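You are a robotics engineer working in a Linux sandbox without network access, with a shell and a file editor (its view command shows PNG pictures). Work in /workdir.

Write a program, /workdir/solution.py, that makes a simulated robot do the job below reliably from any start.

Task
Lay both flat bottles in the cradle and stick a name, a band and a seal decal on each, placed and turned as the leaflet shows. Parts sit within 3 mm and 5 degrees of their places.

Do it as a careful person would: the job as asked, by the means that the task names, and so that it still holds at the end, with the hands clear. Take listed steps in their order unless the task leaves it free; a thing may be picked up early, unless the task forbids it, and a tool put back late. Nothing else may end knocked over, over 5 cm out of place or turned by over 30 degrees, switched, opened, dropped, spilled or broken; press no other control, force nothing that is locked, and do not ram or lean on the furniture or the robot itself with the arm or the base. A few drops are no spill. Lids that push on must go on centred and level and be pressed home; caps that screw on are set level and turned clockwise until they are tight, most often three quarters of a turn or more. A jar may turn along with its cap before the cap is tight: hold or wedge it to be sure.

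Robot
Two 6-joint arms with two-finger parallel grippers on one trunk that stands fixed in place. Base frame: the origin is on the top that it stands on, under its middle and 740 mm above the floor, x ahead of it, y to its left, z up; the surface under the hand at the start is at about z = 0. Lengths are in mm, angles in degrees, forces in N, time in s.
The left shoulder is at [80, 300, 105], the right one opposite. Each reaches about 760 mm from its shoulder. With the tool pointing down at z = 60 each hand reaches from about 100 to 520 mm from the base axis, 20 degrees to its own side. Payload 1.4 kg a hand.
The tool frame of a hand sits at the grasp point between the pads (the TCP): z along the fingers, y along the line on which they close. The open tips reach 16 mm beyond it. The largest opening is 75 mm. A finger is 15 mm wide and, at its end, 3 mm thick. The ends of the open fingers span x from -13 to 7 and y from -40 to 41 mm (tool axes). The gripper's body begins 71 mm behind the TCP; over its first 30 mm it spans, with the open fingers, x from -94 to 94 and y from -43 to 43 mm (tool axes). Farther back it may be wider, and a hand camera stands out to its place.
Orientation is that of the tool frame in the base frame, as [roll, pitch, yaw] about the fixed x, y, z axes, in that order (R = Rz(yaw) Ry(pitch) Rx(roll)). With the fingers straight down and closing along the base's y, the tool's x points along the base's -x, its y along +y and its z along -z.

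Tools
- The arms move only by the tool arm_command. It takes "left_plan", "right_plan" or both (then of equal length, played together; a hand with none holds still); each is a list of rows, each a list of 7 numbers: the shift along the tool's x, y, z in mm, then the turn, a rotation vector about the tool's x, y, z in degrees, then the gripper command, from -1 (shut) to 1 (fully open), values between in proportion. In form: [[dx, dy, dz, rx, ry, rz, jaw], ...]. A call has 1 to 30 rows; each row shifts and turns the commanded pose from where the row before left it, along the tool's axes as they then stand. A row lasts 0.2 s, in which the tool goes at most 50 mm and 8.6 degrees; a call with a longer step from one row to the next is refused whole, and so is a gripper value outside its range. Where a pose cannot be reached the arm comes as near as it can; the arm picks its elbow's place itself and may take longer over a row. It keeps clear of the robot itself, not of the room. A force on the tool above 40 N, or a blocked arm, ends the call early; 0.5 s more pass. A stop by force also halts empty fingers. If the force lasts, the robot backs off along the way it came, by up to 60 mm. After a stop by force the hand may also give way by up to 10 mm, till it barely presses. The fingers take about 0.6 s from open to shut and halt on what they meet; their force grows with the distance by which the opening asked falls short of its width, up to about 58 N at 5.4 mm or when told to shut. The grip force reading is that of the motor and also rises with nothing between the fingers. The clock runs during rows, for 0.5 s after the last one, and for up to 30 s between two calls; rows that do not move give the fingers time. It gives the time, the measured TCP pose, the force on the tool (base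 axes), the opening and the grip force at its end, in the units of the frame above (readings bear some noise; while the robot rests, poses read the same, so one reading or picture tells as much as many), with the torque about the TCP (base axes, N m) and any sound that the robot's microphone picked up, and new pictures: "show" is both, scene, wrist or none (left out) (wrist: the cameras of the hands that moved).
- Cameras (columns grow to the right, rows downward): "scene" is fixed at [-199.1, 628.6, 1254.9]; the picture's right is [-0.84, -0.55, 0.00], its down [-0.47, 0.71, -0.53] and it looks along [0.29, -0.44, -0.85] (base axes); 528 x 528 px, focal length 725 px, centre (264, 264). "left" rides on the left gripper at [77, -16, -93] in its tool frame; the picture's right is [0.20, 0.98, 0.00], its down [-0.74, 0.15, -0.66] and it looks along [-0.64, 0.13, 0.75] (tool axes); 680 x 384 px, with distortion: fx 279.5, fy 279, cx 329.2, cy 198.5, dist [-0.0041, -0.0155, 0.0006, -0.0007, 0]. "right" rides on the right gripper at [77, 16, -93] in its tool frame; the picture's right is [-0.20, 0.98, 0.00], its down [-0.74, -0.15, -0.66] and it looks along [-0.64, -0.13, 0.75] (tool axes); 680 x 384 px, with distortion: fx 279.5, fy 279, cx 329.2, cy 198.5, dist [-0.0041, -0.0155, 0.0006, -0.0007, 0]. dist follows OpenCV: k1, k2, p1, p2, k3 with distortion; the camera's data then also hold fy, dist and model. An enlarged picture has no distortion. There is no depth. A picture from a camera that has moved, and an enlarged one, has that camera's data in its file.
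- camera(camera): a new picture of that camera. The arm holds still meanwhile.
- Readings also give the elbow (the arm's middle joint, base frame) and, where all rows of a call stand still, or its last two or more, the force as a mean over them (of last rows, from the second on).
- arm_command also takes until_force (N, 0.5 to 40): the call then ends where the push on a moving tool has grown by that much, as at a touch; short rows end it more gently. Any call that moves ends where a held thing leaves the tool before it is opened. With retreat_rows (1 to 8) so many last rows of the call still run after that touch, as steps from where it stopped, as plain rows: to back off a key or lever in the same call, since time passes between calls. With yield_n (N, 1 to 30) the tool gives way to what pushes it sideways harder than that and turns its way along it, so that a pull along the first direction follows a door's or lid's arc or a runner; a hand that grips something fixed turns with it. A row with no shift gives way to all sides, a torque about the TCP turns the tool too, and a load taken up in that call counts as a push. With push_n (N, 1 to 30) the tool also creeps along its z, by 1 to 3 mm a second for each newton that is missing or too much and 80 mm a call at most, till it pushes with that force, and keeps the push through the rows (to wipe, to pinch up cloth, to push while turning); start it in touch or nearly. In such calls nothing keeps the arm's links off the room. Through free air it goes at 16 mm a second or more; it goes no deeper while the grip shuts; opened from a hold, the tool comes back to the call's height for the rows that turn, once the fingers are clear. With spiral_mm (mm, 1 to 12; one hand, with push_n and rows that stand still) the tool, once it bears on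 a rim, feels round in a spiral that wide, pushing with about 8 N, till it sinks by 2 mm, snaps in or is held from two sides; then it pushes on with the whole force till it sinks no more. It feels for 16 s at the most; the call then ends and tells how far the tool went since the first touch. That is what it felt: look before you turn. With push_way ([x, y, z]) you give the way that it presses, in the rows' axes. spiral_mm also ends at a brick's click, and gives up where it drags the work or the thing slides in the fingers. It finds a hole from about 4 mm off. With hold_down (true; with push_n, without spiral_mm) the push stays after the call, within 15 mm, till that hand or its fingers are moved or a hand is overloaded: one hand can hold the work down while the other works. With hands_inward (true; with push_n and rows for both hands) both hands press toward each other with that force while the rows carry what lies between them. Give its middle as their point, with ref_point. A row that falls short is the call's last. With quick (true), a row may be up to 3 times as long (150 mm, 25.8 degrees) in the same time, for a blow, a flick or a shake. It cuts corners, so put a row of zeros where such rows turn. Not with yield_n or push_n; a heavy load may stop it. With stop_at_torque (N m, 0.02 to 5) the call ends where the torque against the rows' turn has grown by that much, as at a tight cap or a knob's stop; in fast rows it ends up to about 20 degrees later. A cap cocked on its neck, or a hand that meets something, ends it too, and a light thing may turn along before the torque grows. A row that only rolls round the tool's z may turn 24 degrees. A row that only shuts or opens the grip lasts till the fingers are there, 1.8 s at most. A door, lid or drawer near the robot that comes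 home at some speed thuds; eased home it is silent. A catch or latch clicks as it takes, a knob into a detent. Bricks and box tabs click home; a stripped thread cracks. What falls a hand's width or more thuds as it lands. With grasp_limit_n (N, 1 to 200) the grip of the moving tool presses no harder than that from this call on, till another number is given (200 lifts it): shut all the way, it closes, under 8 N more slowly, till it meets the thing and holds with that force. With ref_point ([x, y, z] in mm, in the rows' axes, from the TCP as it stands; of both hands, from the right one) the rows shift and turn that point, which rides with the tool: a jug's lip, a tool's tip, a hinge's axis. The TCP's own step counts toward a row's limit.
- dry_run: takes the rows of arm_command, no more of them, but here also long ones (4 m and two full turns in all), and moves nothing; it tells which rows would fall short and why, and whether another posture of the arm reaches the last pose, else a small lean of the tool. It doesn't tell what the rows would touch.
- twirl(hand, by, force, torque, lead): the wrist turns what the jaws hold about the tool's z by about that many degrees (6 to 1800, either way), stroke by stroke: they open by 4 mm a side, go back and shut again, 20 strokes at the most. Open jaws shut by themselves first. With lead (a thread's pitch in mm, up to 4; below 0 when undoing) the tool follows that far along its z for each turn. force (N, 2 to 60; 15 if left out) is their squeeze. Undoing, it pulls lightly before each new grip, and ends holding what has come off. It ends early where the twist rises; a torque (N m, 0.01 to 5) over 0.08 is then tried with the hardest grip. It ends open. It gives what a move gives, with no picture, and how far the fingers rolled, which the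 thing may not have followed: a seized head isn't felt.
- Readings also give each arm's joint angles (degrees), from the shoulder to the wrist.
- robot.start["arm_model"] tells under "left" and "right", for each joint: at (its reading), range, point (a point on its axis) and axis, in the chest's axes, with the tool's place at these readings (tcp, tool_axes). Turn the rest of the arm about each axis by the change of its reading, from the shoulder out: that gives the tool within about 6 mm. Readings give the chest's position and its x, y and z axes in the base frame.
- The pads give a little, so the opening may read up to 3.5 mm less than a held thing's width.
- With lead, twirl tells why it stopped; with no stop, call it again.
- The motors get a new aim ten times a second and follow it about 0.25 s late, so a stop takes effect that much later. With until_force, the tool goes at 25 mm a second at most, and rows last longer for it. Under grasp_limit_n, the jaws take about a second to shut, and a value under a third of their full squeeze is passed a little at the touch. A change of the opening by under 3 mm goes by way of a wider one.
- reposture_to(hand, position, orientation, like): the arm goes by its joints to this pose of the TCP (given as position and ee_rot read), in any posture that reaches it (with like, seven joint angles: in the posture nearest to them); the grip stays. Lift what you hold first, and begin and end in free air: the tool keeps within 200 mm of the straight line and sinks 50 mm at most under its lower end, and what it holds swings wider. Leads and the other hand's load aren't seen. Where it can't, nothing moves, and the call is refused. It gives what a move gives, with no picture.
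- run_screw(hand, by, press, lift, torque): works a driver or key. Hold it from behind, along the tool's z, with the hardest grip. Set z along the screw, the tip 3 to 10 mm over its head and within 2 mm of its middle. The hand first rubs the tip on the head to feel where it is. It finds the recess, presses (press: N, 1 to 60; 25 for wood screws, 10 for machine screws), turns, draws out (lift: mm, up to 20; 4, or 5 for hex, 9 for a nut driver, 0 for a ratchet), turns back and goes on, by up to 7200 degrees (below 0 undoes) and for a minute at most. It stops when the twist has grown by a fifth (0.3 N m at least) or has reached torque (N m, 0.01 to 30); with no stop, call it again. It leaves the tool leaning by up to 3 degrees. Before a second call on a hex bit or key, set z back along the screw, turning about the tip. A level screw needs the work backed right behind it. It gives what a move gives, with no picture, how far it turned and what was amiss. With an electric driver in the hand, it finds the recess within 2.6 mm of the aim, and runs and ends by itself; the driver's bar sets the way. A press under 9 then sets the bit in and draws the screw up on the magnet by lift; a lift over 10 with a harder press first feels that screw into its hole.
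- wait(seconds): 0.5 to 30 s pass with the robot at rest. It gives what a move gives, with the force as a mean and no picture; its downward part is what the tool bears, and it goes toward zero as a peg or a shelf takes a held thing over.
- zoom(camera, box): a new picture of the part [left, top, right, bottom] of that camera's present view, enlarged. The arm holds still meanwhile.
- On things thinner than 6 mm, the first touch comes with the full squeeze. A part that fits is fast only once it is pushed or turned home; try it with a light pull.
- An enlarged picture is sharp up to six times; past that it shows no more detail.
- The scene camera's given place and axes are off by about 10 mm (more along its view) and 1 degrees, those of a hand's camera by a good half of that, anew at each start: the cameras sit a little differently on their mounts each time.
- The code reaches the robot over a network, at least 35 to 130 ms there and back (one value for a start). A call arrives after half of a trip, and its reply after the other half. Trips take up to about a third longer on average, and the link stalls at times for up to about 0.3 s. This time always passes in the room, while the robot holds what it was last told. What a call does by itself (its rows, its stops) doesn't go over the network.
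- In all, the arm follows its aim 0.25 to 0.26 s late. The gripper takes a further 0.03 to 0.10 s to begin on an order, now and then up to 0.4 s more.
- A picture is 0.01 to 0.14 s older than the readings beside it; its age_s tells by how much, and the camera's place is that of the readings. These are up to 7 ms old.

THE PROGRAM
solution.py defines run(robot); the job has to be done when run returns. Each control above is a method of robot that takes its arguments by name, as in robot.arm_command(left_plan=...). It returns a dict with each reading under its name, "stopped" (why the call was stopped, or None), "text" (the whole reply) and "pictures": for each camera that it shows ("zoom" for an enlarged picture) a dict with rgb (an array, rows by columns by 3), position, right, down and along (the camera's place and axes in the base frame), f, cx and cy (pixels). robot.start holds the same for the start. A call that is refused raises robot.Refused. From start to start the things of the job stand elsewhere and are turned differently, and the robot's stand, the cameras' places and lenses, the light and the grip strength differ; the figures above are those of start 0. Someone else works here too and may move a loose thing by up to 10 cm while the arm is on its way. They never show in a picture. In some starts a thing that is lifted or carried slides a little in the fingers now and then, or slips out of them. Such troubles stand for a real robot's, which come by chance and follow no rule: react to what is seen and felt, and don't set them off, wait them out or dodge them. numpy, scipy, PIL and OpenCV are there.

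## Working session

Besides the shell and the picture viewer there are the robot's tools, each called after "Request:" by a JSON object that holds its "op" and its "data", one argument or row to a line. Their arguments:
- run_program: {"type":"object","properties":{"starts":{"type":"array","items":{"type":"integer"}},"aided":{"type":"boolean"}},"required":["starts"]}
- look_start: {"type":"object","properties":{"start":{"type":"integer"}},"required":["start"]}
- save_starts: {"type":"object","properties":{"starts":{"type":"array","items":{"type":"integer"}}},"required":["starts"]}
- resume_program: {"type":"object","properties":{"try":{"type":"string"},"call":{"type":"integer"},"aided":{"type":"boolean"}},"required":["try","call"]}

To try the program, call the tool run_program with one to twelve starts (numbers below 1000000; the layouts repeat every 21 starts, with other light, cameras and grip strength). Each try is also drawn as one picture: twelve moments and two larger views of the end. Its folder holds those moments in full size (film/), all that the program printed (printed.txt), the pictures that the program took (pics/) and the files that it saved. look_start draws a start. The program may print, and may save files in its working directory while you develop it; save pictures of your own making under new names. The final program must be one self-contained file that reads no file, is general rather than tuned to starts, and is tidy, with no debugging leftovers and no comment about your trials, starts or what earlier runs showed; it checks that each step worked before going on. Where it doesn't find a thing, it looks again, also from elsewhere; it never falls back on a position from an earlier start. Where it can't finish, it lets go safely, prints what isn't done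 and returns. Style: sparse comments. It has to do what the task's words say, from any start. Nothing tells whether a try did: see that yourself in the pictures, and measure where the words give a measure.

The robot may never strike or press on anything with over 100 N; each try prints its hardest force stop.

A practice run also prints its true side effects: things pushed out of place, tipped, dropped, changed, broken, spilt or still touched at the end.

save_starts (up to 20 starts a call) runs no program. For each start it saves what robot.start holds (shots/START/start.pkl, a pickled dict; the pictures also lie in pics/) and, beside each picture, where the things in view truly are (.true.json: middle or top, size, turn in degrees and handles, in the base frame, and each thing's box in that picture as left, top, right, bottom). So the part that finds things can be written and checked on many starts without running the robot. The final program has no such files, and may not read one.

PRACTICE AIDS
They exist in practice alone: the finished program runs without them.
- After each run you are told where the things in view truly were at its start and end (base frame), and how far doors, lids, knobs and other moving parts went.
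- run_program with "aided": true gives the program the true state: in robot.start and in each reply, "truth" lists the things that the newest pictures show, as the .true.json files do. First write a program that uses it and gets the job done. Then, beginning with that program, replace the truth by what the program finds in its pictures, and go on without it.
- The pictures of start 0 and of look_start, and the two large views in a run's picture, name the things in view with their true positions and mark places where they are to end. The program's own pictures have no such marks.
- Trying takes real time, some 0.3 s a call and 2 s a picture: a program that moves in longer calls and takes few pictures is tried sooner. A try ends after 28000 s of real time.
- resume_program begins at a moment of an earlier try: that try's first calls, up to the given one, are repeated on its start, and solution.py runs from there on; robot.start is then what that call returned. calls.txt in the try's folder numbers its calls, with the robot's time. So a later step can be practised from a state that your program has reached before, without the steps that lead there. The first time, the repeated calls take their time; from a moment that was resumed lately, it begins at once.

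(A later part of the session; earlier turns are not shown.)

View /workdir/runs/146_start174/film.png

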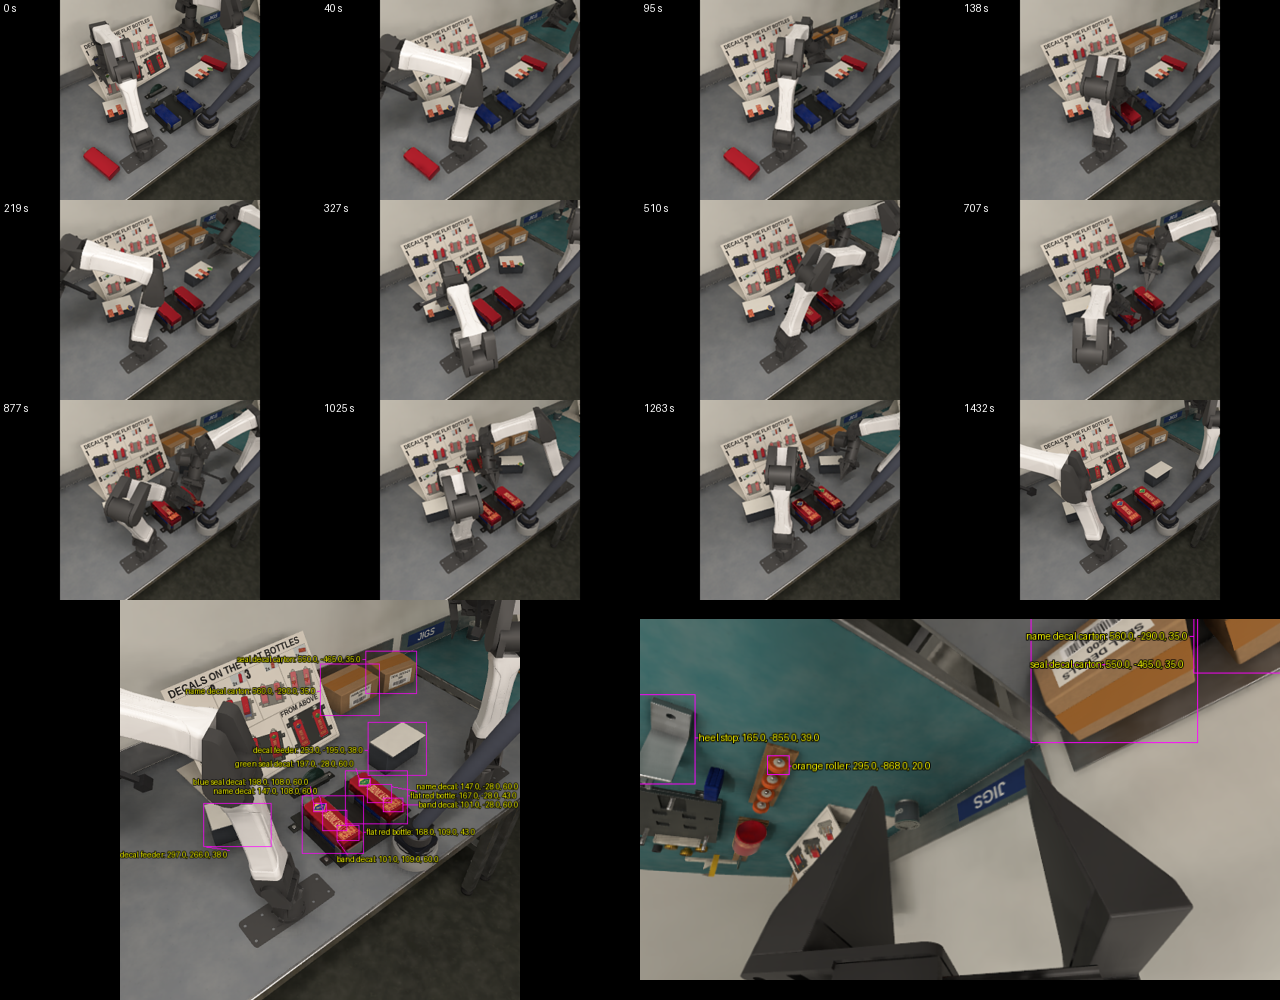

